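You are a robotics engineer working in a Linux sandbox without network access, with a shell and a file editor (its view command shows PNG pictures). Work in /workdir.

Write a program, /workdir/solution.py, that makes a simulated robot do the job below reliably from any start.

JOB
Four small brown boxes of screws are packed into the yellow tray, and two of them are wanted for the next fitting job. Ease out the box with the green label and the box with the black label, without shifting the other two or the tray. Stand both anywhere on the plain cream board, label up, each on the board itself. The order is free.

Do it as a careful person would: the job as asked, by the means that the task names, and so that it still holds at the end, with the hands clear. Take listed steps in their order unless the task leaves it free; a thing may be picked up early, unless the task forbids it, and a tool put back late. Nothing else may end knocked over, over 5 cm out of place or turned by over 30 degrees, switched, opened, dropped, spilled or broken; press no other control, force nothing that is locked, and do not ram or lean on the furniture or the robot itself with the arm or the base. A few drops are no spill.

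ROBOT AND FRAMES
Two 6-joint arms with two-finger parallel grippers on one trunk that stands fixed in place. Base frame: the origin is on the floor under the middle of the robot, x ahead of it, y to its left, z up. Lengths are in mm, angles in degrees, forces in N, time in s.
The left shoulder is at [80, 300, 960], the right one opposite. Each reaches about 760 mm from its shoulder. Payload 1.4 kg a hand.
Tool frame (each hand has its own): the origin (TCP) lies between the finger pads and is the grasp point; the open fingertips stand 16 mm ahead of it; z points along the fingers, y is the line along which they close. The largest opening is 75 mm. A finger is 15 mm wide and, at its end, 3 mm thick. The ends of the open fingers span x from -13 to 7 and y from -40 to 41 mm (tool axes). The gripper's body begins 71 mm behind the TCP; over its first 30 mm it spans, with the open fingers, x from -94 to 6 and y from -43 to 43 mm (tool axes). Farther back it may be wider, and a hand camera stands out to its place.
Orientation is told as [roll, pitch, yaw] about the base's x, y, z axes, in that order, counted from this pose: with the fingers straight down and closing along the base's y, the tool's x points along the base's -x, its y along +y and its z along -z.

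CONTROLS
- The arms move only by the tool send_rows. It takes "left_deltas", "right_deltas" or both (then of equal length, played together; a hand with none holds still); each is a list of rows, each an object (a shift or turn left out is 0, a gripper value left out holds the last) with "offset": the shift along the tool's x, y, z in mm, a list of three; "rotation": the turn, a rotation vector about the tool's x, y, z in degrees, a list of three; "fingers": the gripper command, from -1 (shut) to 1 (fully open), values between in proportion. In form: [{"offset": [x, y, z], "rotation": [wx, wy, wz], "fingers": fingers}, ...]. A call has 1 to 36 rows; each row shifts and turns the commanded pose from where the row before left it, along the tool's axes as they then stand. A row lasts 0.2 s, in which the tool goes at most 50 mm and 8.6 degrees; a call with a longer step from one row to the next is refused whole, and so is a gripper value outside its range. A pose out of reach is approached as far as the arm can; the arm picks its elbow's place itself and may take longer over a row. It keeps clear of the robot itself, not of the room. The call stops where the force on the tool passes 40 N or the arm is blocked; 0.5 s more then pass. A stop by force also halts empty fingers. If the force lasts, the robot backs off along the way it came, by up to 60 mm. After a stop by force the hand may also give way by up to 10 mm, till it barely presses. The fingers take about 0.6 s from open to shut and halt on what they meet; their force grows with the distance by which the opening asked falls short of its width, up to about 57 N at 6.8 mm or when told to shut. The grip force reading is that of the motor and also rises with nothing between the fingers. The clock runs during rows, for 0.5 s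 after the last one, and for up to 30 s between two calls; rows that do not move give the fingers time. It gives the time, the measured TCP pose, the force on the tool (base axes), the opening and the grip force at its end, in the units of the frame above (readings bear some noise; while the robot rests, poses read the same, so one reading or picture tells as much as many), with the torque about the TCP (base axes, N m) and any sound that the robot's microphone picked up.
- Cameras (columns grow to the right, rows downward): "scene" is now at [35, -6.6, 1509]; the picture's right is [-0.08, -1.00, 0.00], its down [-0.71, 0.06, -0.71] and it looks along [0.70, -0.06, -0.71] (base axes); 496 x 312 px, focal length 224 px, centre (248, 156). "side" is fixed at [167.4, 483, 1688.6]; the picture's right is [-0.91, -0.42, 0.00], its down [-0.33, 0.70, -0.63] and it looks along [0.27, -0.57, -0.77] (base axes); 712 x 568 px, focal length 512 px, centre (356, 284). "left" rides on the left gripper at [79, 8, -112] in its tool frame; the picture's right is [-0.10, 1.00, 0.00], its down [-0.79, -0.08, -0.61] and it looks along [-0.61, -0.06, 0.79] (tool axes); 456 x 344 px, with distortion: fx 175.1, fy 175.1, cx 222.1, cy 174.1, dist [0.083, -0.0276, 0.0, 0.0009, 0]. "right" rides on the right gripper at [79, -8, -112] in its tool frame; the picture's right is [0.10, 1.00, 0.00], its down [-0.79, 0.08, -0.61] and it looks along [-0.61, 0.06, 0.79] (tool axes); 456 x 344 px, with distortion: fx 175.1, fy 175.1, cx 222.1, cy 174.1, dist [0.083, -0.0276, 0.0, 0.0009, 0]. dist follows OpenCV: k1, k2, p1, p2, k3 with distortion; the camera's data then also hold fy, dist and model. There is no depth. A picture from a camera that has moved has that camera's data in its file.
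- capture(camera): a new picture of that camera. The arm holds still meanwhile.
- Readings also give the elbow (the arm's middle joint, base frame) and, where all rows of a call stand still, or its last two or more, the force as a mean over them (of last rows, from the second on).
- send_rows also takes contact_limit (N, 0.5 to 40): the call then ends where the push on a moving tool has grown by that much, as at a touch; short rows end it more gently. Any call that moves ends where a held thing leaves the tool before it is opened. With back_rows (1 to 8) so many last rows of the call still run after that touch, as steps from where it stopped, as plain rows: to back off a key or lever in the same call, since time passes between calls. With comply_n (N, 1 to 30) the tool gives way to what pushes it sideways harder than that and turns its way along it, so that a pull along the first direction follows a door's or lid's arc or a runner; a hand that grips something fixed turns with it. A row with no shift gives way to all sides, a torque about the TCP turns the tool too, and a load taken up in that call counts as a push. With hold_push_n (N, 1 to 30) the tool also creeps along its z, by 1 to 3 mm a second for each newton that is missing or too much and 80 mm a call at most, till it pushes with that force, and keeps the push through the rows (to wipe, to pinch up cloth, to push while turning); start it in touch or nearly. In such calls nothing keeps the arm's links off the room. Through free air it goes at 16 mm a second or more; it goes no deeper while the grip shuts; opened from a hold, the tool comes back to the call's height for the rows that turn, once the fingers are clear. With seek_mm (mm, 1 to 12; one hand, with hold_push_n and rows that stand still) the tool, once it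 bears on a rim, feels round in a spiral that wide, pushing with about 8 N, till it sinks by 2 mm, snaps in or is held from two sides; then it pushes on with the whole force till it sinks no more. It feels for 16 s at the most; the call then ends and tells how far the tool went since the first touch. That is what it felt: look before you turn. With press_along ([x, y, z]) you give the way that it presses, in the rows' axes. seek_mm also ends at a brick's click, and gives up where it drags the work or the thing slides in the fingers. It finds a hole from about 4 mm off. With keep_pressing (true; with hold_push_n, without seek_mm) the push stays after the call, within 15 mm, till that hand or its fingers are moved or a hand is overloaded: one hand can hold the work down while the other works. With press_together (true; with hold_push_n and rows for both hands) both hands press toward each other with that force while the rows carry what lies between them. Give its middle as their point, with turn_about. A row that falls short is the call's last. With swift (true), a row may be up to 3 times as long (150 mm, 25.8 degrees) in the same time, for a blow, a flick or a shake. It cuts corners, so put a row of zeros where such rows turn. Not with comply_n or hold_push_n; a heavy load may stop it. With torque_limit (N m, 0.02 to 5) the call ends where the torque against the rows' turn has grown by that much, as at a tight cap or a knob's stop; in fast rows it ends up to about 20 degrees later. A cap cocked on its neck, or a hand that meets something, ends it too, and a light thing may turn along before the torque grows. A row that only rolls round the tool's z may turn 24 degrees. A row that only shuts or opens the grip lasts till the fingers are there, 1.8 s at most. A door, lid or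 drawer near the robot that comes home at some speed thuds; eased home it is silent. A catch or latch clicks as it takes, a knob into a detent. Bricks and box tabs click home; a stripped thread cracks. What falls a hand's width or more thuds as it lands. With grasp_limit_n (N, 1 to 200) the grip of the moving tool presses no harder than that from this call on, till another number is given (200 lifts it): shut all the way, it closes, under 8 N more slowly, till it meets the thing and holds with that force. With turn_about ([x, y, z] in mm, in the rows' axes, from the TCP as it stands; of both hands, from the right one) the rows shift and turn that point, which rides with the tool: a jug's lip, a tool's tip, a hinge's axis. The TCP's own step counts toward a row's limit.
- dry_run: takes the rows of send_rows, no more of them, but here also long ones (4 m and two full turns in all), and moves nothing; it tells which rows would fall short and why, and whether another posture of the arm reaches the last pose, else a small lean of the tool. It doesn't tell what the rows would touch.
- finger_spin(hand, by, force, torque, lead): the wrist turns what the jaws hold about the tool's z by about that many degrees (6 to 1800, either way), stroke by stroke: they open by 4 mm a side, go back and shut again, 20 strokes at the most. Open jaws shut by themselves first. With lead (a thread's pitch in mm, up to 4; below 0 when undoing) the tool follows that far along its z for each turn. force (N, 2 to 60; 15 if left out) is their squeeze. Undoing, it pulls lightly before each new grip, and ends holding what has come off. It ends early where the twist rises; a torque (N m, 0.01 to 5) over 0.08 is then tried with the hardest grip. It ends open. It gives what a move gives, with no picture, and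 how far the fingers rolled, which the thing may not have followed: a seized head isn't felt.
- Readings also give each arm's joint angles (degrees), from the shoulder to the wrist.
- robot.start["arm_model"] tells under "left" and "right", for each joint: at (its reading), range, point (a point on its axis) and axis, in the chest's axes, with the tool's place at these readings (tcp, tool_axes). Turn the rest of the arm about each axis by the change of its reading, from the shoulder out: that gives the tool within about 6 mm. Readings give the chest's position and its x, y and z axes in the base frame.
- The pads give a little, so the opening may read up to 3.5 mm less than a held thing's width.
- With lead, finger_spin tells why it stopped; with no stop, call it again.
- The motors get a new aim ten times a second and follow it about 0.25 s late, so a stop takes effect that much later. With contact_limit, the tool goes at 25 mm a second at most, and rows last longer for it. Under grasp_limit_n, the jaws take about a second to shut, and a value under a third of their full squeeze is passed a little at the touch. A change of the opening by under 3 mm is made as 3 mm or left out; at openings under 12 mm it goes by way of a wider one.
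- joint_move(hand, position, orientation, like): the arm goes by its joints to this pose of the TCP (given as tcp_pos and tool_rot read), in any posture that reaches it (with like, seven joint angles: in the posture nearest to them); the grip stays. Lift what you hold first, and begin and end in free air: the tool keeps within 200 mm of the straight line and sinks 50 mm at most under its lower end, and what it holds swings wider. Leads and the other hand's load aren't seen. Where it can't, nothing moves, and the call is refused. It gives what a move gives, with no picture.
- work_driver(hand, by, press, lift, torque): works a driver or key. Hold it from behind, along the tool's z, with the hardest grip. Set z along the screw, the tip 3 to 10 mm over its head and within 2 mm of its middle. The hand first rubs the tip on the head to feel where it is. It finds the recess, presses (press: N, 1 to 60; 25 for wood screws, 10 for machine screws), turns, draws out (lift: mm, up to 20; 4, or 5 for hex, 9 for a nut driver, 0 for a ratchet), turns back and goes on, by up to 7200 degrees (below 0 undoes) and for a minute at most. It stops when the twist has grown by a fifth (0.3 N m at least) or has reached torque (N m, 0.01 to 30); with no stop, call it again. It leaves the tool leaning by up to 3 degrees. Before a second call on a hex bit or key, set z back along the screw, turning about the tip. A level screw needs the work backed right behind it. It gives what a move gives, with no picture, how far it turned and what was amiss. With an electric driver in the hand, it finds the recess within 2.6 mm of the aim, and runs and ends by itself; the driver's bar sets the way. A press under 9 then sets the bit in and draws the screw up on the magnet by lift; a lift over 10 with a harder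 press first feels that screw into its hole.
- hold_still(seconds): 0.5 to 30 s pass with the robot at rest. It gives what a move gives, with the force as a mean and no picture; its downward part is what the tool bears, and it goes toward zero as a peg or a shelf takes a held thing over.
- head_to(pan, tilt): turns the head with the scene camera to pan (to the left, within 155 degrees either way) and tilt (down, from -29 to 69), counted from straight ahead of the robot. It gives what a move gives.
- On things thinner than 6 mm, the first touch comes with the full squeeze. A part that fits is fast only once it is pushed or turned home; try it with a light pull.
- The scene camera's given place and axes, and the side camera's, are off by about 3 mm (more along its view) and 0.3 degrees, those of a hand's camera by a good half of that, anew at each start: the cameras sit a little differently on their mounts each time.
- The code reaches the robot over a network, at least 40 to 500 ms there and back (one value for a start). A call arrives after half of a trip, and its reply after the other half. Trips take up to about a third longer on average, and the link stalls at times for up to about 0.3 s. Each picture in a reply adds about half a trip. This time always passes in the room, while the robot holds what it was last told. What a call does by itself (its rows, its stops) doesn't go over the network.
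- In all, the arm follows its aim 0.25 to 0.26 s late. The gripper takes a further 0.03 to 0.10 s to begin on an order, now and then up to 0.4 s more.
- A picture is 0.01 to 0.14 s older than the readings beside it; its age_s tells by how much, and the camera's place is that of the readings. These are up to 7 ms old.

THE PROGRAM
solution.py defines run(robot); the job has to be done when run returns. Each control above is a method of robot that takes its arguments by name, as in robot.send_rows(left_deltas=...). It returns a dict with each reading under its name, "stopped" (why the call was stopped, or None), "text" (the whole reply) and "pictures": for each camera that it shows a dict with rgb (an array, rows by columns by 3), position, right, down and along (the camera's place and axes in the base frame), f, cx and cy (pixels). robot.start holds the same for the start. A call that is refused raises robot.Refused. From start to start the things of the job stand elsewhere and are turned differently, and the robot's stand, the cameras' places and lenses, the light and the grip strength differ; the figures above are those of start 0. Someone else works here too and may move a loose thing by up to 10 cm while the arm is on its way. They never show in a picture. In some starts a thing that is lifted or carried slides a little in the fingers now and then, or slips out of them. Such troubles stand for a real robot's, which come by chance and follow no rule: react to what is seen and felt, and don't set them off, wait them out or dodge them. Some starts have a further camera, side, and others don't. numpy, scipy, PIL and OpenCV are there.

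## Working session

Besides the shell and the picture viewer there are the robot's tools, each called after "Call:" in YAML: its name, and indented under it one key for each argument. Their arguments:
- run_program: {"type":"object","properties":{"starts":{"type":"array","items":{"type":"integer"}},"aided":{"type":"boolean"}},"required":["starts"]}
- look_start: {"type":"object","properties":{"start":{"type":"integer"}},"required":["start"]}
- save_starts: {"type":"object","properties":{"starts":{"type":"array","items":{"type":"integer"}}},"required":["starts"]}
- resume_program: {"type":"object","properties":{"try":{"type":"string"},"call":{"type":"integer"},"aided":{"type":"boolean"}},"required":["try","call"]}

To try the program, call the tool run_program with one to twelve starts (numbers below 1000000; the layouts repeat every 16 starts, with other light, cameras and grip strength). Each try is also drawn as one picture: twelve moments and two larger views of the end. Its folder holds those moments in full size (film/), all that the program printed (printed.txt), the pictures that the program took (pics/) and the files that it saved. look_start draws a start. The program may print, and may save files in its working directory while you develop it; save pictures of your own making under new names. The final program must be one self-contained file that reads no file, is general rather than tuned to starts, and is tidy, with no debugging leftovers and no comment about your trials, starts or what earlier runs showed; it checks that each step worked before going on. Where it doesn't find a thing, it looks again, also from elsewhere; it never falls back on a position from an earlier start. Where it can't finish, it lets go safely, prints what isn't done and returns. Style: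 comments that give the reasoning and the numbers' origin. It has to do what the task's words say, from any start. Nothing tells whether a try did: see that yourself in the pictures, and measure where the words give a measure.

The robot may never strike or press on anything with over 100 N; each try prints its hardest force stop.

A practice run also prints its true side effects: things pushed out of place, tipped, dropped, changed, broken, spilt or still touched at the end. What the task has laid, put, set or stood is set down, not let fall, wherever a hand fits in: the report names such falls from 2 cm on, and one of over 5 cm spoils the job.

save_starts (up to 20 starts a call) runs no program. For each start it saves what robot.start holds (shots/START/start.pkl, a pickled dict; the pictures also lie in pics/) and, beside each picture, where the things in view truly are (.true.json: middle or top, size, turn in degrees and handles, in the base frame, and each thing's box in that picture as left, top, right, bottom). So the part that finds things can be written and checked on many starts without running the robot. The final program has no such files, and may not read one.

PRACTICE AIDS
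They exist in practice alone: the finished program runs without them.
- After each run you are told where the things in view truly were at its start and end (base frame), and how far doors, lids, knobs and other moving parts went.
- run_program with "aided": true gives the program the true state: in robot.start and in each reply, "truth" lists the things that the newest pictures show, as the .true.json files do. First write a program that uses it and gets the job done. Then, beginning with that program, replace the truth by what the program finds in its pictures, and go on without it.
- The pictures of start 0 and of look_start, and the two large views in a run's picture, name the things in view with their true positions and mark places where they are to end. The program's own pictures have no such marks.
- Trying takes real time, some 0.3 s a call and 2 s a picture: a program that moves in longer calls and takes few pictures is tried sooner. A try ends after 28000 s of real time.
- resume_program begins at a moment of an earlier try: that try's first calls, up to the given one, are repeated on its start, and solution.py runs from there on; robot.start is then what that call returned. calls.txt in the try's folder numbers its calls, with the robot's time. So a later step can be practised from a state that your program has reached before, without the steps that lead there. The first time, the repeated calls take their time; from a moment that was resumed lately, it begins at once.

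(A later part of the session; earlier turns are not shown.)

View /workdir/pics/m0.png

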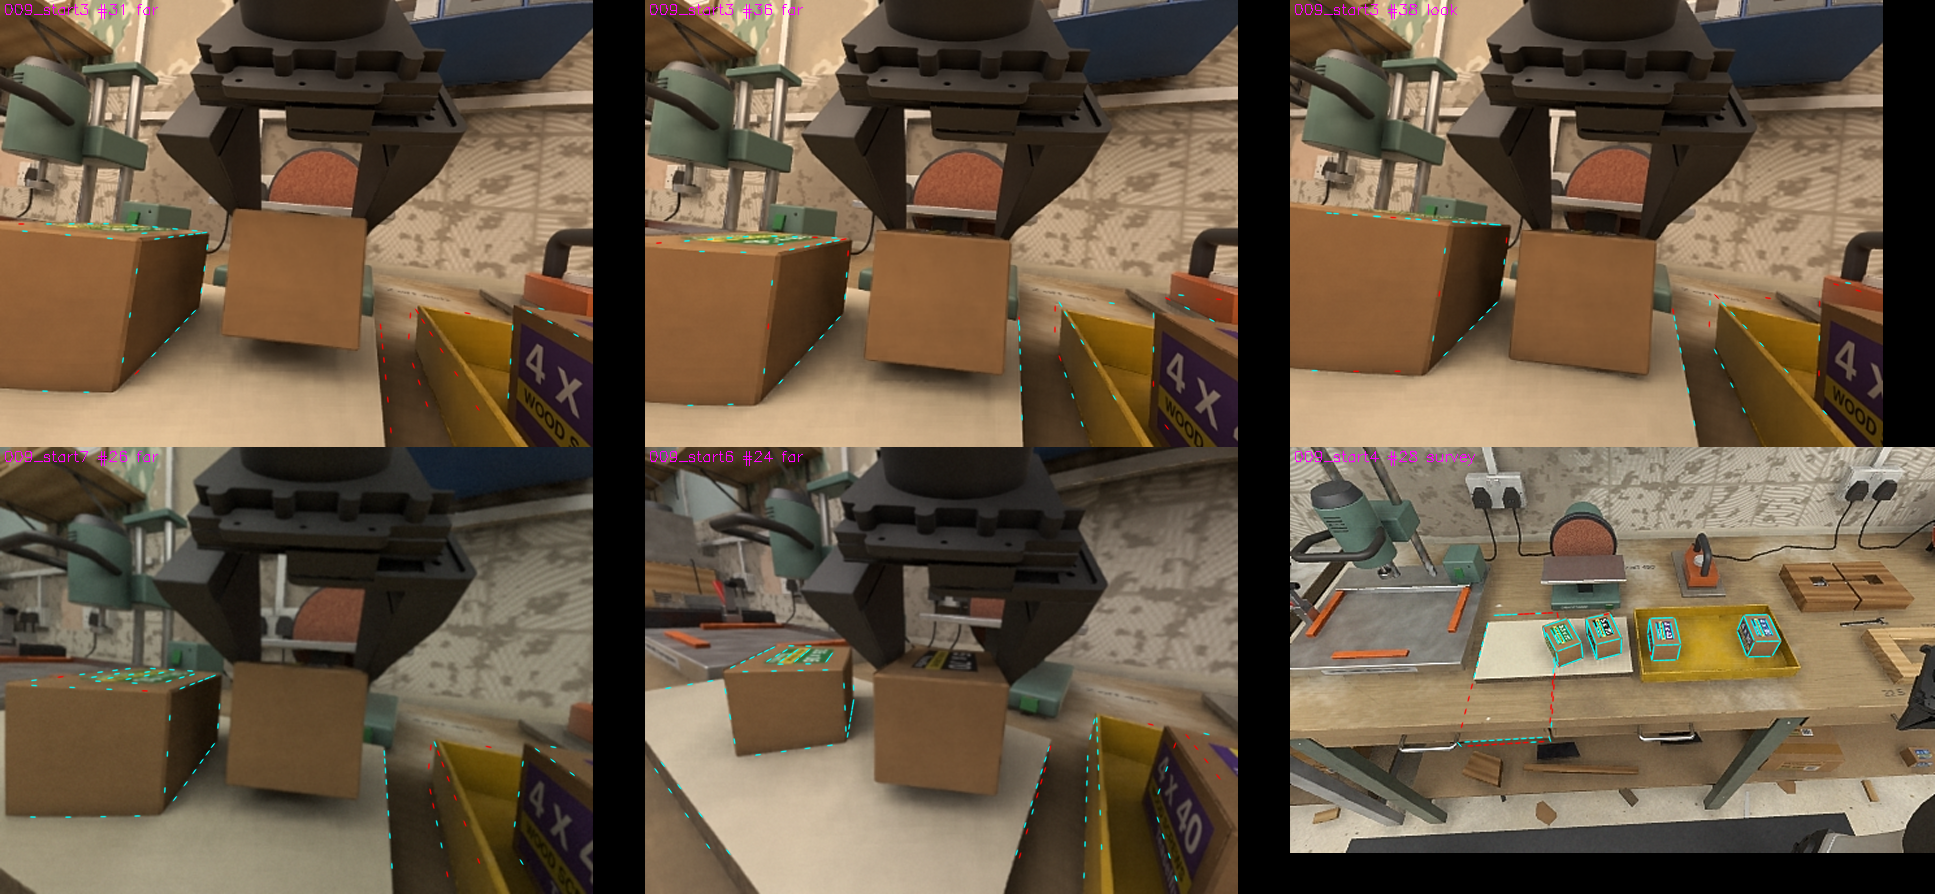

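```bash
cd /workdir/dev; ls; cat build.sh; wc -l *.py; cat head.py; cat vision.py
```

```text
base0.py
build.sh
col.py
devtail.py
fing.py
fit0.py
fit1.py
hand.py
head.py
job.py
job_v1.py
job_v2.py
kin.py
leads.py
mont.py
show.py
stiff.py
summ.py
t1.py
t10.py
t11.py
t2.py
t3.py
t4.py
t5.py
t6.py
t7.py
t8.py
t9.py
vision.py
vision_v1.py
vt.py
x_block.py
x_deep.py
#!/bin/bash
cd /workdir/dev
if [ "$1" = final ]; then cat head.py vision.py hand.py job.py | grep -v '# DEV$' > ../solution.py
else cat head.py vision.py hand.py job.py devtail.py $2 > ../solution.py; fi
python3 -m py_compile ../solution.py
    31 base0.py
    20 col.py
    47 devtail.py
    27 fing.py
    19 fit0.py
    21 fit1.py
   229 hand.py
     1 head.py
   365 job.py
   327 job_v1.py
   219 job_v2.py
    34 kin.py
    22 leads.py
    14 mont.py
    20 show.py
    17 stiff.py
    21 summ.py
    13 t1.py
    19 t10.py
    16 t11.py
    10 t2.py
    24 t3.py
    12 t4.py
    25 t5.py
    21 t6.py
    24 t7.py
    33 t8.py
    15 t9.py
   432 vision.py
   356 vision_v1.py
    28 vt.py
    19 x_block.py
    20 x_deep.py
  2501 total
"""x"""
import copy
import itertools

import cv2
import numpy as np
from scipy.ndimage import gaussian_filter1d
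from scipy.optimize import least_squares
from scipy.spatial.transform import Rotation

# ---------------------------------------------------------------------------
# The things of the job (mm; colours as sRGB under the workshop's light)
# ---------------------------------------------------------------------------
WANTED = ("green", "black")              # the lighter one first: it has the longer way
BENCH = 900.0                            # height of the bench top
BOX = np.array([85.0, 60.0, 55.0])       # length, width, height
BOARD = np.array([170.0, 340.0, 18.0])
TRAY = np.array([200.0, 340.0, 35.0])
TRAY_WALL = 3.0                          # thickness of the tray's floor and walls
FLOORS = {"tray": TRAY_WALL, "board": BOARD[2]}  # how far over the bench a box stands on them
LABEL = (27.5, 17.0)                     # half sides of the label, centred on the lid
STRIPE = (1.7, 9.8)                      # its yellow stripe, across from the middle
LABEL_RGB = {"green": (35, 112, 55), "black": (34, 32, 28),
             "purple": (88, 56, 108), "blue": (38, 76, 132)}
CARD_RGB, STRIPE_RGB, PRINT_RGB = (146, 108, 68), (190, 168, 58), (215, 208, 195)
BOARD_RGB, BENCH_RGB, TRAY_RGB = (200, 180, 146), (126, 100, 68), (135, 100, 24)

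UP = np.array([0.0, 0.0, 1.0])
CORNERS = np.array([(1, 1, 0), (-1, 1, 0), (-1, -1, 0), (1, -1, 0)])


def turn(rotvec):
    """Rotation matrix of a rotation vector in degrees."""
    return Rotation.from_rotvec(rotvec, degrees=True).as_matrix()


def rotvec(matrix):
    return Rotation.from_matrix(matrix).as_rotvec(degrees=True)


def wrap(angle, period=360.0):
    return (angle + period / 2) % period - period / 2


class Pose:
    """A place and three axes (the columns of R) in the base frame."""

    def __init__(self, p, R):
        self.p, self.R = np.array(p, float), np.array(R, float)

    def __matmul__(self, other):
        return Pose(self.out(other.p), self.R @ other.R)

    def inverse(self):
        return Pose(-self.R.T @ self.p, self.R.T)

    def out(self, local):
        return np.asarray(local) @ self.R.T + self.p

    def into(self, points):
        return (np.asarray(points) - self.p) @ self.R

    def shifted(self, by):
        return Pose(self.p + by, self.R)

    def nudged(self, step):
        """Shifted by step[:3] and turned by step[3:], along and about its own axes."""
        return self @ Pose(step[:3], turn(step[3:]))

    @property
    def yaw(self):
        """Heading of the y axis, which is level for a box and for the jaws alike."""
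        return np.degrees(np.arctan2(-self.R[0, 1], self.R[1, 1]))


def level(p, yaw):
    return Pose(p, turn(UP * yaw))


class Thing:
    """A block of known size, with the straight edges that a picture shows of it."""

    def __init__(self, name, size, pose):
        self.name, self.half, self.pose = name, size / 2, pose
        # The cartons' edges are rounded, and show half a millimetre inside the block.
        half = self.half - (0.5 if name in LABEL_RGB else 0.0)
        corners = np.array(list(itertools.product((-1, 1), repeat=3))) * half
        edges = [(a, b) for a, b in itertools.combinations(corners, 2) if (a != b).sum() == 1]
        self.solids = [(np.zeros(3), half)]
        if name in LABEL_RGB:
            (u, v), z = LABEL, self.half[2]
            edges += [((-u, y, z), (u, y, z)) for y in (-v, v) + STRIPE]
            edges += [((x, -v, z), (x, v, z)) for x in (-u, u)]
        elif name == "tray":
            self.solids = []
            for axis, sign in itertools.product((0, 1), (-1, 1)):
                middle, wall = np.zeros(3), half.copy()
                middle[axis], wall[axis] = sign * (half[axis] - TRAY_WALL / 2), TRAY_WALL / 2
                self.solids.append((middle, wall))
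        # Each edge is cut in pieces of about 14 mm, the corners left out.
        pieces, printed = [], []
        for number, (a, b) in enumerate(np.array(edges)):
            count = int(np.clip(np.linalg.norm(b - a) / 14, 1, 10))
            cuts = a + np.linspace(0.06, 0.94, count + 1)[:, None] * (b - a)
            pieces += list(zip(cuts[:-1], cuts[1:]))
            printed += [number >= 12] * count
        self.pieces, self.printed = np.array(pieces), np.array(printed)

    @property
    def top(self):
        return self.pose.p[2] + self.half[2]

    @property
    def foot(self):
        return self.pose.p[2] - self.half[2]

    def at(self, pose):
        other = copy.copy(self)
        other.pose = pose
        return other

    def outline(self):
        """The four corners as seen from above."""
        return self.pose.out(CORNERS * self.half)

    def inset(self, points):
        """How far each point lies inside the outline (below 0: outside)."""
        return (self.half[:2] - np.abs(self.pose.into(points)[..., :2])).min(-1)

    def hides(self, eye, points):
        """Whether this thing stands between the eye and each point (slab test)."""
        start = self.pose.into(eye)
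        ray = self.pose.into(points) - start
        ray[np.abs(ray) < 1e-9] = 1e-9
        hidden = np.zeros(len(points), bool)
        for middle, half in self.solids:
            # 0.6 mm smaller, so that an edge is not hidden by its own faces.
            a, b = (middle - half + 0.6 - start) / ray, (middle + half - 0.6 - start) / ray
            enter, leave = np.minimum(a, b).max(1), np.maximum(a, b).min(1)
            hidden |= (enter < leave) & (enter < 1) & (leave > 0)
        return hidden


def clearance(a, b):
    """The gap between two outlines, or stacks of them (below 0: they overlap)."""
    a, b = np.broadcast_arrays(a[..., :2], b[..., :2])
    sides = np.concatenate([np.diff(c[..., :3, :], axis=-2) for c in (a, b)], -2)
    axes = (sides / np.linalg.norm(sides, axis=-1, keepdims=True)).swapaxes(-1, -2)
    a, b = a @ axes, b @ axes
    return np.maximum(a.min(-2) - b.max(-2), b.min(-2) - a.max(-2)).max(-1)


# ---------------------------------------------------------------------------
# Seeing
# ---------------------------------------------------------------------------
class View:
    """One picture with its camera."""

    def __init__(self, picture):
        self.rgb = np.asarray(picture["rgb"], np.float32)
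        self.camera = Pose(picture["position"],
                           np.transpose([picture[k] for k in ("right", "down", "along")]))
        self.focal = np.array([picture["f"], picture.get("fy", picture["f"])])
        self.centre = np.array([picture["cx"], picture["cy"]]) - 0.5  # to array indices
        self.dist = picture.get("dist", np.zeros(5))
        self.root = np.sqrt(self.rgb)  # evens out the contrast of bright and shaded edges
        self.mount = Pose(np.zeros(3), np.eye(3))  # the camera in the frame of what carries it
        self.free = np.ones(self.rgb.shape[:2], np.float32)  # 0.5: the hand, 0: a held box

    def pixels(self, points, camera=None):
        local = (camera or self.camera).into(points)
        depth = np.maximum(local[..., 2], 1e-3)
        # Far outside the picture the lens formula would fold back into it.
        x, y = (np.clip(local[..., i] / depth, -1.8, 1.8) for i in (0, 1))
        k1, k2, p1, p2, k3 = self.dist
        r2 = x * x + y * y
        near = np.minimum(r2, 3.0)
        radial = 1 + near * (k1 + near * (k2 + near * k3))
        bent = np.stack([x * radial + 2 * p1 * x * y + p2 * (r2 + 2 * x * x),
                         y * radial + 2 * p2 * x * y + p1 * (r2 + 2 * y * y)], -1)
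        return np.where(local[..., 2:] > 1, bent * self.focal + self.centre, -1e3)

    def read(self, image, pixels):
        flat = pixels.reshape(len(pixels), -1, 2).astype(np.float32)
        values = cv2.remap(image, flat, None, cv2.INTER_LINEAR, borderValue=0)
        return values.reshape(pixels.shape[:-1] + image.shape[2:])


def mask_box(view, box):
    corners = np.vstack([box.outline() + s * box.half[2] * box.pose.R[:, 2] for s in (-1, 1)])
    cv2.fillConvexPoly(view.free, cv2.convexHull(view.pixels(corners).astype(np.int32)), 0)


def mask_hand(view, tool, gap):
    """Blank out the fingers and the gripper's body in a hand camera's picture."""
    h, rows, columns = gap / 2, *view.free.shape
    finger = np.array([(9, h - 1, 20), (9, h + 4, 20), (-13, h - 1, 16), (9, h + 27, -45),
                       (9, h + 27, -72), (9, h - 1, -72), (-62, h - 1, -60)])
    body = np.array([(9, -70, -58), (9, 70, -58), (-94, -70, -58), (-94, 70, -58)])
    shapes = [view.pixels(tool.out(part)) for part in (finger, finger * (1, -1, 1), body)]
    shapes[2] = np.vstack([shapes[2], (0, rows), (columns, rows)])
    for shape in shapes:
        cv2.fillConvexPoly(view.free, cv2.convexHull(shape.round().astype(np.int32)), 0.5)


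def tone(rgb):
    """Brightness and two colour differences, on a log scale.

    There exposure and colour cast are mere offsets, which a correlation ignores.
    """
    r, g, b = np.moveaxis(np.log(rgb + 20), -1, 0)
    return np.stack([(r + g + b) / 6, r - g, 0.7 * (g - b)], -1).astype(np.float32)


def yellowness(rgb):
    """1 on the tray (green over blue about 3 to 1), 0 on wood and card (1.5) and on orange."""
    r, g, b = np.moveaxis(rgb + 10, -1, 0)
    return (np.clip((g / b - 1.8) / 0.6, 0, 1) * (r < 1.8 * g))[..., None].astype(np.float32)


def paint(half, cell, patches):
    """A pattern as seen from above (rows along x), from patches of (x0, x1, y0, y1, rgb)."""
    shape = [2 * int(h / cell) + 1 for h in half]
    x, y = np.meshgrid(*[(np.arange(5 * n) - (5 * n - 1) / 2) * cell / 5 for n in shape],
                       indexing="ij")
    image = np.zeros(x.shape + (3,), np.float32)
    for x0, x1, y0, y1, rgb in patches:
        image[(x >= x0) & (x <= x1) & (y >= y0) & (y <= y1)] = rgb
    image = cv2.GaussianBlur(image, (0, 0), 3.5, sigmaY=6)  # as soft as the pictures will be
    return cv2.resize(image, shape[::-1], interpolation=cv2.INTER_AREA)


def lid_pattern(colour, cell):
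    (u, v), ink = LABEL, np.array(LABEL_RGB[colour])
    lettered = 0.6 * ink + 0.4 * np.array(PRINT_RGB)
    return paint((37, 26), cell, [(-99, 99, -99, 99, CARD_RGB), (-u, u, -v, v, ink),
                                  (-u, u, *STRIPE, STRIPE_RGB), (-24, 24, -13, -2, lettered),
                                  (-24, 5, 11, 16, lettered)])


def slab_pattern(size, rgb, cell, hole=None):
    """A plain rectangle with 25 mm of bench all round it."""
    x, y = size[:2] / 2
    patches = [(-999, 999, -999, 999, BENCH_RGB), (-x, x, -y, y, rgb)]
    if hole is not None:
        patches.append((-hole[0], hole[0], -hole[1], hole[1], CARD_RGB))
    return paint((x + 25, y + 25), cell, patches)


def search(view, patterns, feature, cell, middle, radius, yaws):
    """Slide patterns over the level plane through `middle`, at each of the yaws.

    Gives the matches as (correlation, name, pose), the best first, and of several
    at one place only the best.
    """
    patterns = {name: feature(pattern) for name, pattern in patterns.items()}
    rows, columns = next(iter(patterns.values())).shape[:2]
    count = int(radius / cell) + max(rows, columns) // 2
    steps = np.arange(-count, count + 1) * cell
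    grid = np.stack([*np.meshgrid(steps, steps, indexing="ij"), np.zeros((len(steps),) * 2)], -1)
    cell_px = cell * view.focal[0] / np.linalg.norm(middle - view.camera.p)
    image = cv2.GaussianBlur(view.rgb, (0, 0), max(0.3, 0.3 * cell_px))
    inner = np.s_[rows // 2:-(rows // 2), columns // 2:-(columns // 2)]
    matches = []
    for yaw in yaws:
        points = level(middle, yaw).out(grid)
        pixels = view.pixels(points)
        flat, seen = view.read(image, pixels), view.read(view.free, pixels) > 0.99
        if not seen.any():
            return []
        flat[~seen] = flat[seen].mean(0)
        flat = feature(cv2.GaussianBlur(flat, (3, 7), 0.5, sigmaY=1.1))
        enough = cv2.blur(seen.astype(np.float32), (columns, rows))[inner] > 0.75
        for name, pattern in patterns.items():
            # A correlation counts only where the contrast is a third of the pattern's or more.
            contrast = cv2.matchTemplate(flat, pattern, cv2.TM_CCOEFF) / (
                pattern.var((0, 1)).sum() * rows * columns)
            score = cv2.matchTemplate(flat, pattern, cv2.TM_CCOEFF_NORMED)
            score *= enough & (contrast > 0.33)
            peaks = (score > 0.4) & (score == cv2.dilate(score, np.ones((9, 9), np.uint8)))
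            matches += [(float(s), name, level(p, yaw))
                        for s, p in zip(score[peaks], points[inner][peaks])]
    kept = []
    for match in sorted(matches, key=lambda m: -m[0]):
        if all(np.linalg.norm(match[2].p - k[2].p) > min(rows, columns) * cell for k in kept):
            kept.append(match)
    return kept


def edge_marks(view, camera, things, span):
    """Look across each visible piece of edge, `span` pixels either way, for the real edge.

    Gives, for each thing: the pieces' middles in its own frame, the pixels where the edge
    was found, the directions across it, the pieces' weights and how clear the edge was (0..1).
    """
    across = np.arange(-span - 1.5, span + 1.6, 0.5)
    marks = []
    for thing in things:
        a, b = thing.pieces[:, :1], thing.pieces[:, 1:]
        local = a + np.linspace(0.1, 0.9, 5)[:, None] * (b - a)
        points = thing.pose.out(local)
        pixels = view.pixels(points, camera)
        along = pixels[:, -1] - pixels[:, 0]
        length = np.linalg.norm(along, axis=1) + 1e-9
        normal = along[:, ::-1] * (1, -1) / length[:, None]
        probes = pixels[:, :, None] + across[:, None] * normal[:, None, None]
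        # The hand lies at tool x under 10 and cannot hide what is on the camera's side of that.
        in_front = view.mount.out(camera.into(points[:, 2]))[:, 0] > 10
        free = view.read(view.free, probes).min((1, 2))
        good = (length > 1.5) & (free > np.where(in_front, 0.49, 0.99))
        # A label's lines are 7 mm apart; seen at a slant they run together and match anything.
        sideways = np.cross(UP, (b - a)[:, 0] / np.linalg.norm(b - a, axis=2))
        apart = view.pixels(thing.pose.out(local[:, 2] + 7 * sideways), camera) - pixels[:, 2]
        good &= ~thing.printed | (np.abs((apart * normal).sum(1)) > 0.8 + 0.4 * span)
        for other in things if good.any() else ():
            good &= ~other.hides(camera.p, points.reshape(-1, 3)).reshape(-1, 5).any(1)
        profile = view.read(view.root, probes).mean(1)
        slope = np.linalg.norm(gaussian_filter1d(profile, 1.2, axis=1, order=1), axis=2) * 2
        peak = (slope >= np.roll(slope, 1, 1)) & (slope > np.roll(slope, -1, 1))
        # A clear edge near the expected place beats a stronger one farther off.
        merit = peak * (np.abs(across) <= span) * np.minimum(slope, 1.0)
        merit = merit * np.exp(-0.5 * (across / (0.6 * span)) ** 2)
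        row, at = np.arange(len(merit)), np.clip(merit.argmax(1), 1, len(across) - 2)
        before, top, after = slope[row, at - 1], slope[row, at], slope[row, at + 1]
        bend = np.minimum(before - 2 * top + after, -1e-6)
        offset = across[at] + 0.5 * np.clip(0.5 * (before - after) / bend, -1, 1)
        # The grain alone makes slopes of up to about 0.15.
        clear = np.clip((top - 0.15) / 0.5, 0, 1) * (merit.max(1) > 0)
        found = pixels[:, 2] + offset[:, None] * normal
        weight = np.clip(length / 12, 0.5, 2.5)
        marks.append([part[good] for part in (local[:, 2], found, normal, weight, clear)])
    return marks


def fit(view, carrier, things, slacks, spans, tries=1):
    """Adjust the camera's carrier and the things till their edges lie on the picture's.

    `slacks` has the expected error of the carrier and of each thing, as six numbers (mm along
    and degrees about its own axes); 0 holds that number fixed. Further tries begin from
    scattered poses, since an edge that is far off locks on to its neighbour. Gives the carrier's
    pose, the things, and for each thing how much of its edges matched and how much is in view.
    """
    slack = np.array(slacks, float)
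    loose = slack > 0

    def placed(values):
        steps = np.zeros_like(slack)
        steps[loose] = values * slack[loose]
        return (carrier.nudged(steps[0]) @ view.mount,
                [t.at(t.pose.nudged(step)) if step.any() else t for t, step in zip(things, steps[1:])])

    def misses(values, marks):
        camera, moved = placed(values)
        return [((view.pixels(t.pose.out(local), camera) - found) * normal).sum(1)
                for t, (local, found, normal, _, _) in zip(moved, marks)]

    def settle(values):
        for span in spans:
            marks = edge_marks(view, *placed(values), span)
            trust = np.concatenate([weight * clear for *_, weight, clear in marks])
            miss = np.concatenate(misses(values, marks))
            unit = np.eye(len(values))
            rates = np.transpose([(np.concatenate(misses(values + 0.01 * row, marks)) - miss) / 0.01
                                  for row in unit])
            change = np.zeros(len(values))
            for _ in range(6):  # reweighting lets wrongly matched pieces drop out
                weight = trust / ((0.25 * span) ** 2 + (miss + rates @ change) ** 2)
                change = -np.linalg.solve((rates.T * weight) @ rates + unit,
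                                          rates.T @ (weight * miss) + values)
            values = values + change
        marks = edge_marks(view, *placed(values), 3)
        tally = np.array([(weight[(np.abs(miss) < 1.2) & (clear > 0.1)].sum(), weight.sum())
                          for miss, (*_, weight, clear) in zip(misses(values, marks), marks)])
        matched, in_view = tally.sum(0)
        return matched - 0.5 * (in_view - matched) - 0.5 * values @ values, values, tally

    guesses = np.random.default_rng(0).normal(size=(tries, loose.sum()))
    guesses[0] = 0
    _, values, tally = max(map(settle, guesses), key=lambda result: result[0])
    camera, moved = placed(values)
    return camera @ view.mount.inverse(), moved, tally


def share(tally):
    """The part of a thing's edges in view that matched; a few pieces prove nothing."""
    return tally[0] / max(tally[1], 8)


def find_lids(view, middle, radius):
    """The lids round `middle`, as if at its height, by the colour of their labels."""
    patterns = {colour: lid_pattern(colour, 3) for colour in LABEL_RGB}
    lids = {}
    for score, name, pose in search(view, patterns, tone, 3, middle, radius, range(-180, 180, 12)):
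        if score > 0.55:  # a label gives 0.65 or more, the workshop's clutter under 0.5
            lids.setdefault(name, pose)
    return lids


def recognise(view, known):
    """The tray, the board and the boxes in a picture from afar; `known` ones fill the gaps."""
    middle = np.array([520.0, 0.0, BENCH])  # of the part of the bench that the arms reach

    def slabs(name, size, rgb, feature, hole=None):
        matches = search(view, {name: slab_pattern(size, rgb, 8, hole)}, feature, 8,
                         middle + 20 * UP, 450, range(-90, 90, 5))
        return [Thing(name, size, level([*pose.p[:2], BENCH + size[2] / 2], pose.yaw))
                for _, _, pose in matches]

    def arrange(*supports):
        """Stand each box on what lies under it, and fit all to the picture's edges."""
        things = list(supports)
        under = {**known, **{t.name: t for t in supports}}
        for name, lid in lids.items():
            foot = max([BENCH] + [under[n].foot + floor for n, floor in FLOORS.items()
                                  if n in under and under[n].inset(lid.p) > 0])
            ray = lid.p - view.camera.p
            there = view.camera.p + ray * (foot + BOX[2] - view.camera.p[2]) / ray[2]
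            things.append(Thing(name, BOX, level(there - UP * BOX[2] / 2, lid.yaw)))
        if not things:
            return {}, 0
        slacks = [[0] * 6] + [[15, 15, 0, 0, 0, 6]] * len(supports) + [[3, 3, 0, 0, 0, 6]] * len(lids)
        _, things, tally = fit(view, view.camera @ view.mount.inverse(), things, slacks, [7, 5, 4, 3, 2, 2])
        dev_show("survey", view, view.camera, things, tally)  # DEV
        return {t.name: t for t in things}, share(tally[0])

    lids = find_lids(view, middle + 64 * UP, 420)
    tray = slabs("tray", TRAY, TRAY_RGB, yellowness, hole=(50, 140))[:1]
    # Other pale patches can pass for the board, but only the board has its four edges.
    for board in slabs("board", BOARD, BOARD_RGB, tone)[:6]:
        things, matched = arrange(board, *tray)
        if matched > 0.7:
            return things
    return arrange(*tray)[0]
```

```bash
cd /workdir/dev; cat hand.py
```

```text
# ---------------------------------------------------------------------------
# The arm and its hand
# ---------------------------------------------------------------------------
FINGERS_DOWN = np.diag([-1.0, 1.0, -1.0])
FULL_OPENING = 75.0
# The joints act as springs of 80 (arm) and 10 (wrist) N m a radian, and friction holds
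# each at rest within this many degrees of its command. Both follow from how far the
# joint readings trail the command, with and without a load. A newton at the fingers
# pulls them down by some 6 mm, so a box of screws has to be allowed for.
STIFFNESS = np.array([80.0, 80.0, 80.0, 10.0, 10.0, 10.0])
FRICTION = np.array([0.3, 0.7, 0.6, 0.5, 0.4, 0.25])
# Half width of the two shut fingers (second row) along the tool's z (first row),
# measured in the hand camera on their face toward it, at tool x = 6.
WEDGE = np.array([[-43.0, -33.0, -23.0, -13.0, -3.0, 7.0], [20.7, 16.0, 11.2, 7.0, 5.0, 3.2]])


class Setback(Exception):
    """A step did not work out; the job goes on from a fresh look."""


def hand_pose(p, yaw, tilt):
    """Jaws level, fingers pointing down and leaning forward by `tilt`."""
    return Pose(p, turn(UP * yaw) @ turn([0, -tilt, 0]) @ FINGERS_DOWN)


def between(a, b, share):
    return Pose(a.p + share * (b.p - a.p), a.R @ turn(share * rotvec(a.R.T @ b.R)))


def difference(goal, now):
    return np.r_[goal.p - now.p, rotvec(goal.R @ now.R.T)]


class Arm:
    """The geometry of one arm, from the robot's own model of it."""

    def __init__(self, start, side):
        model = {key: np.array(value) for key, value in start["arm_model"][side].items()}
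        self.used = model["range"][:, 0] < model["range"][:, 1]
        self.zero = model["at"][self.used]
        self.points = model["point"][self.used] + start["chest position"]
        self.axes = [axis / np.linalg.norm(axis) for axis in model["axis"][self.used]]
        self.tool = Pose(model["tcp"] + start["chest position"], turn(rotvec(model["tool_axes"].T)))
        base, shoulder, elbow, wrist, _, roll = self.points
        self.base = np.array([base[0], base[1], shoulder[2]])
        self.shoulder_out = np.linalg.norm(shoulder - self.base)
        self.length = np.linalg.norm(elbow - shoulder) + np.linalg.norm(wrist - elbow)
        # The hand swings sideways about a knuckle, where the last two axes cross. The
        # wrist's pitch axis lies `wrist_back` behind that and `wrist_up` toward the hand's back.
        knuckle = roll + self.axes[5] * ((self.points[4] - roll) @ self.axes[5])
        self.knuckle = self.tool.into(knuckle)
        self.wrist_up = abs((wrist - knuckle) @ self.axes[4])
        self.wrist_back = np.sqrt(np.sum((wrist - knuckle) ** 2) - self.wrist_up ** 2)

    def forward(self, angles):
        """The tool's pose, and how it shifts and turns for one degree of each joint."""
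        link, hinges = Pose(np.zeros(3), np.eye(3)), []
        for angle, point, axis in zip(angles - self.zero, self.points, self.axes):
            hinges.append((link.out(point), link.R @ axis))
            swing = turn(axis * angle)
            link = link @ Pose(point - swing @ point, swing)
        tool = link @ self.tool
        return tool, np.transpose([np.r_[np.radians(np.cross(axis, tool.p - point)), axis]
                                   for point, axis in hinges])

    def solve(self, pose, angles):
        """The joint angles for `pose`, by damped Newton steps from `angles`."""
        for _ in range(12):
            tool, rates = self.forward(angles)
            step = np.linalg.solve(rates.T @ rates + 0.002 * np.eye(6), rates.T @ difference(pose, tool))
            angles = angles + np.clip(step, -8, 8)
            if np.abs(step).max() < 0.005:
                break
        return angles

    def sag(self, angles):
        """The degrees by which each joint must lead to bear one newton at the fingers."""
        lever = np.degrees(self.forward(angles)[1][2]) / 1000
        return np.degrees(lever / STIFFNESS)

    def reserve(self, pose):
        """How much of the arm's stretch is left at this pose (mm)."""
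        x, y, up = pose.out(self.knuckle) - self.base
        out = np.hypot(x, y)
        lean = np.arctan2(pose.R[:2, 2] @ (x, y) / out, -pose.R[2, 2])
        sin, cos = np.sin(lean), np.cos(lean)
        return self.length - np.hypot(out - self.shoulder_out - self.wrist_back * sin + self.wrist_up * cos,
                                      up + self.wrist_back * cos + self.wrist_up * sin)

    def heading(self, point):
        """The yaw at which the hand points straight outward at this place."""
        return np.degrees(np.arctan2(point[1] - self.base[1], point[0] - self.base[0]))


class Hand:
    """One arm's hand. `read` is what its motors tell, `pose` where it truly is."""

    def __init__(self, robot, side):
        self.robot, self.side, self.arm = robot, side, Arm(robot.start, side)
        self.note(robot.start)
        self.aim = self.read
        self.error = Pose(np.zeros(3), np.eye(3))
        self.load = 0.0
        self.nominal_mount = self.read.inverse() @ View(robot.start["pictures"][side]).camera
        self.mount = self.nominal_mount
        self.calibrated = False
        self.engaged = False

    def note(self, reply):
        lean = Rotation.from_euler("xyz", reply[self.side + "_tool_rot"], degrees=True)
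        self.read = Pose(reply[self.side + "_tcp_pos"], lean.as_matrix() @ FINGERS_DOWN)
        self.angles = np.array(reply[self.side + "_joint angles"])[self.arm.used]
        self.gap = reply[self.side + "_finger_gap"]
        self.squeeze = reply[self.side + "_finger_force"]

    @property
    def holds_box(self):
        """The pads give, so the opening reads up to 3.5 mm under the box's width."""
        return self.squeeze > 8 and -5 < self.gap - BOX[1] < 3

    @property
    def pose(self):
        return self.read @ self.error

    def place_at(self, pose):
        """Take note that the hand was seen to be at `pose`."""
        self.error = self.read.inverse() @ pose

    def send(self, rows, **limits):
        for first in range(0, len(rows), 36):
            reply = self.robot.send_rows(**{self.side + "_deltas": rows[first:first + 36]}, **limits)
            self.note(reply)
            if reply["stopped"]:
                self.aim = self.read
                raise Setback(reply["stopped"])

    def leads(self):
        """The joint angles, and by how much the command is ahead of each."""
        angles = self.arm.solve(self.read, self.angles)
        return angles, self.arm.solve(self.aim, angles) - angles

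    def weigh(self):
        """The load that best explains the joints' leads (N, good to about 0.7)."""
        angles, leads = self.leads()
        per_newton = self.arm.sag(angles) / FRICTION
        return per_newton @ (leads / FRICTION) / (per_newton @ per_newton)

    def move(self, *poses, speed=170, load=None, opening=None):
        """Go through these true poses, starting and ending gently; `load` is the one at the end.

        The command leads each joint by what its share of the load and its friction take.
        """
        path = [self.read, *(pose @ self.error.inverse() for pose in poses)]
        # A degree of turn counts as 6 mm, which keeps a row well under its 8.6 degrees.
        marks = np.cumsum([0] + [max(np.linalg.norm(b.p - a.p), 1e-6,
                                     6 * np.linalg.norm(rotvec(a.R.T @ b.R)))
                                 for a, b in zip(path, path[1:])])
        load = self.load if load is None else load
        strides = np.ones(int(marks[-1] / (0.2 * speed) + abs(load - self.load)) + 2)
        strides[[0, -1]] = 0.5
        angles, leads = self.leads()
        drag = np.clip(leads - self.load * self.arm.sag(angles), -2 * FRICTION, 2 * FRICTION)
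        rows = []
        for share in np.cumsum(strides) / strides.sum():
            done = share * marks[-1]
            leg = int(np.clip(np.searchsorted(marks, done) - 1, 0, len(poses) - 1))
            goal = between(path[leg], path[leg + 1], (done - marks[leg]) / (marks[leg + 1] - marks[leg]))
            change = self.arm.solve(goal, angles) - angles
            angles = angles + change
            # Three quarters of the friction, so that a joint which runs easier does not overshoot.
            # What it proved to need beyond that is kept for small corrections, and fades on the way.
            way = np.sign(change)
            drag += way * np.clip(0.75 * FRICTION - way * drag, -0.15 * np.abs(change), 6 * np.abs(change))
            borne = self.load + share * (load - self.load)
            rows += self.rows_to(self.arm.forward(angles + drag + borne * self.arm.sag(angles))[0])
        if opening is not None:
            rows[0]["fingers"] = 2 * opening / FULL_OPENING - 1
        self.load = load
        self.send(rows)

    def rows_to(self, aim):
        """The row that takes the command to `aim`, or several if it would be too long."""
        start, rows = self.aim, []
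        whole = difference(aim, start)
        count = int(max(np.linalg.norm(whole[:3]) / 48, np.linalg.norm(whole[3:]) / 8.3)) + 1
        for share in np.arange(1, count + 1) / count:
            there = between(start, aim, share)
            step, self.aim = self.aim.inverse() @ there, there
            rows.append({"offset": step.p.tolist(), "rotation": rotvec(step.R).tolist()})
        return rows

    def set_opening(self, opening, **limits):
        self.send([{"fingers": 2 * opening / FULL_OPENING - 1}, {"offset": [0, 0, 0]}], **limits)

    def view(self):
        view = View(self.robot.capture(camera=self.side)["pictures"][self.side])
        self.read = view.camera @ self.nominal_mount.inverse()
        view.camera, view.mount = self.pose @ self.mount, self.mount
        mask_hand(view, self.pose, self.gap)
        return view

    def calibrate(self, view):
        """Find how the camera sits on its mount, from the outline of the shut fingers.

        It is off by up to about 3 mm, as much as a finger has to spare between two boxes.
        """
        z = np.arange(WEDGE[0, 0], WEDGE[0, -1])
        half = np.interp(z, *WEDGE)
        shifts = np.array([(0, y, z) for y in np.arange(-6, 6.1, 0.2)
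                           for z in np.arange(-8, 8.1, 0.5)])
        light = np.log(view.rgb.mean(2) + 10)

        def light_at(y):
            points = np.stack([np.full_like(z, 6), y, z], 1) + shifts[:, None]
            return view.read(light, view.pixels(self.pose.out(points)))

        contrast = [np.clip(light_at(side * (half + 0.7)) - light_at(side * (half - 0.7)), -0.1, 0.5)
                    for side in (-1, 1)]
        best = (contrast[0] + contrast[1]).mean(1).argmax()
        print("CAL", shifts[best], contrast[0][best].mean().round(2), contrast[1][best].mean().round(2))  # DEV
        if min(side[best].mean() for side in contrast) < 0.1:
            return
        # Only the part across the line of sight can be seen, and only it matters.
        sight = np.array([6.0, 0.0, -10.0]) - self.mount.p
        shift = shifts[best] - sight * (shifts[best] @ sight) / (sight @ sight)
        self.mount, self.calibrated = self.mount.shifted(-shift), True
        view.camera, view.mount = self.pose @ self.mount, self.mount
```

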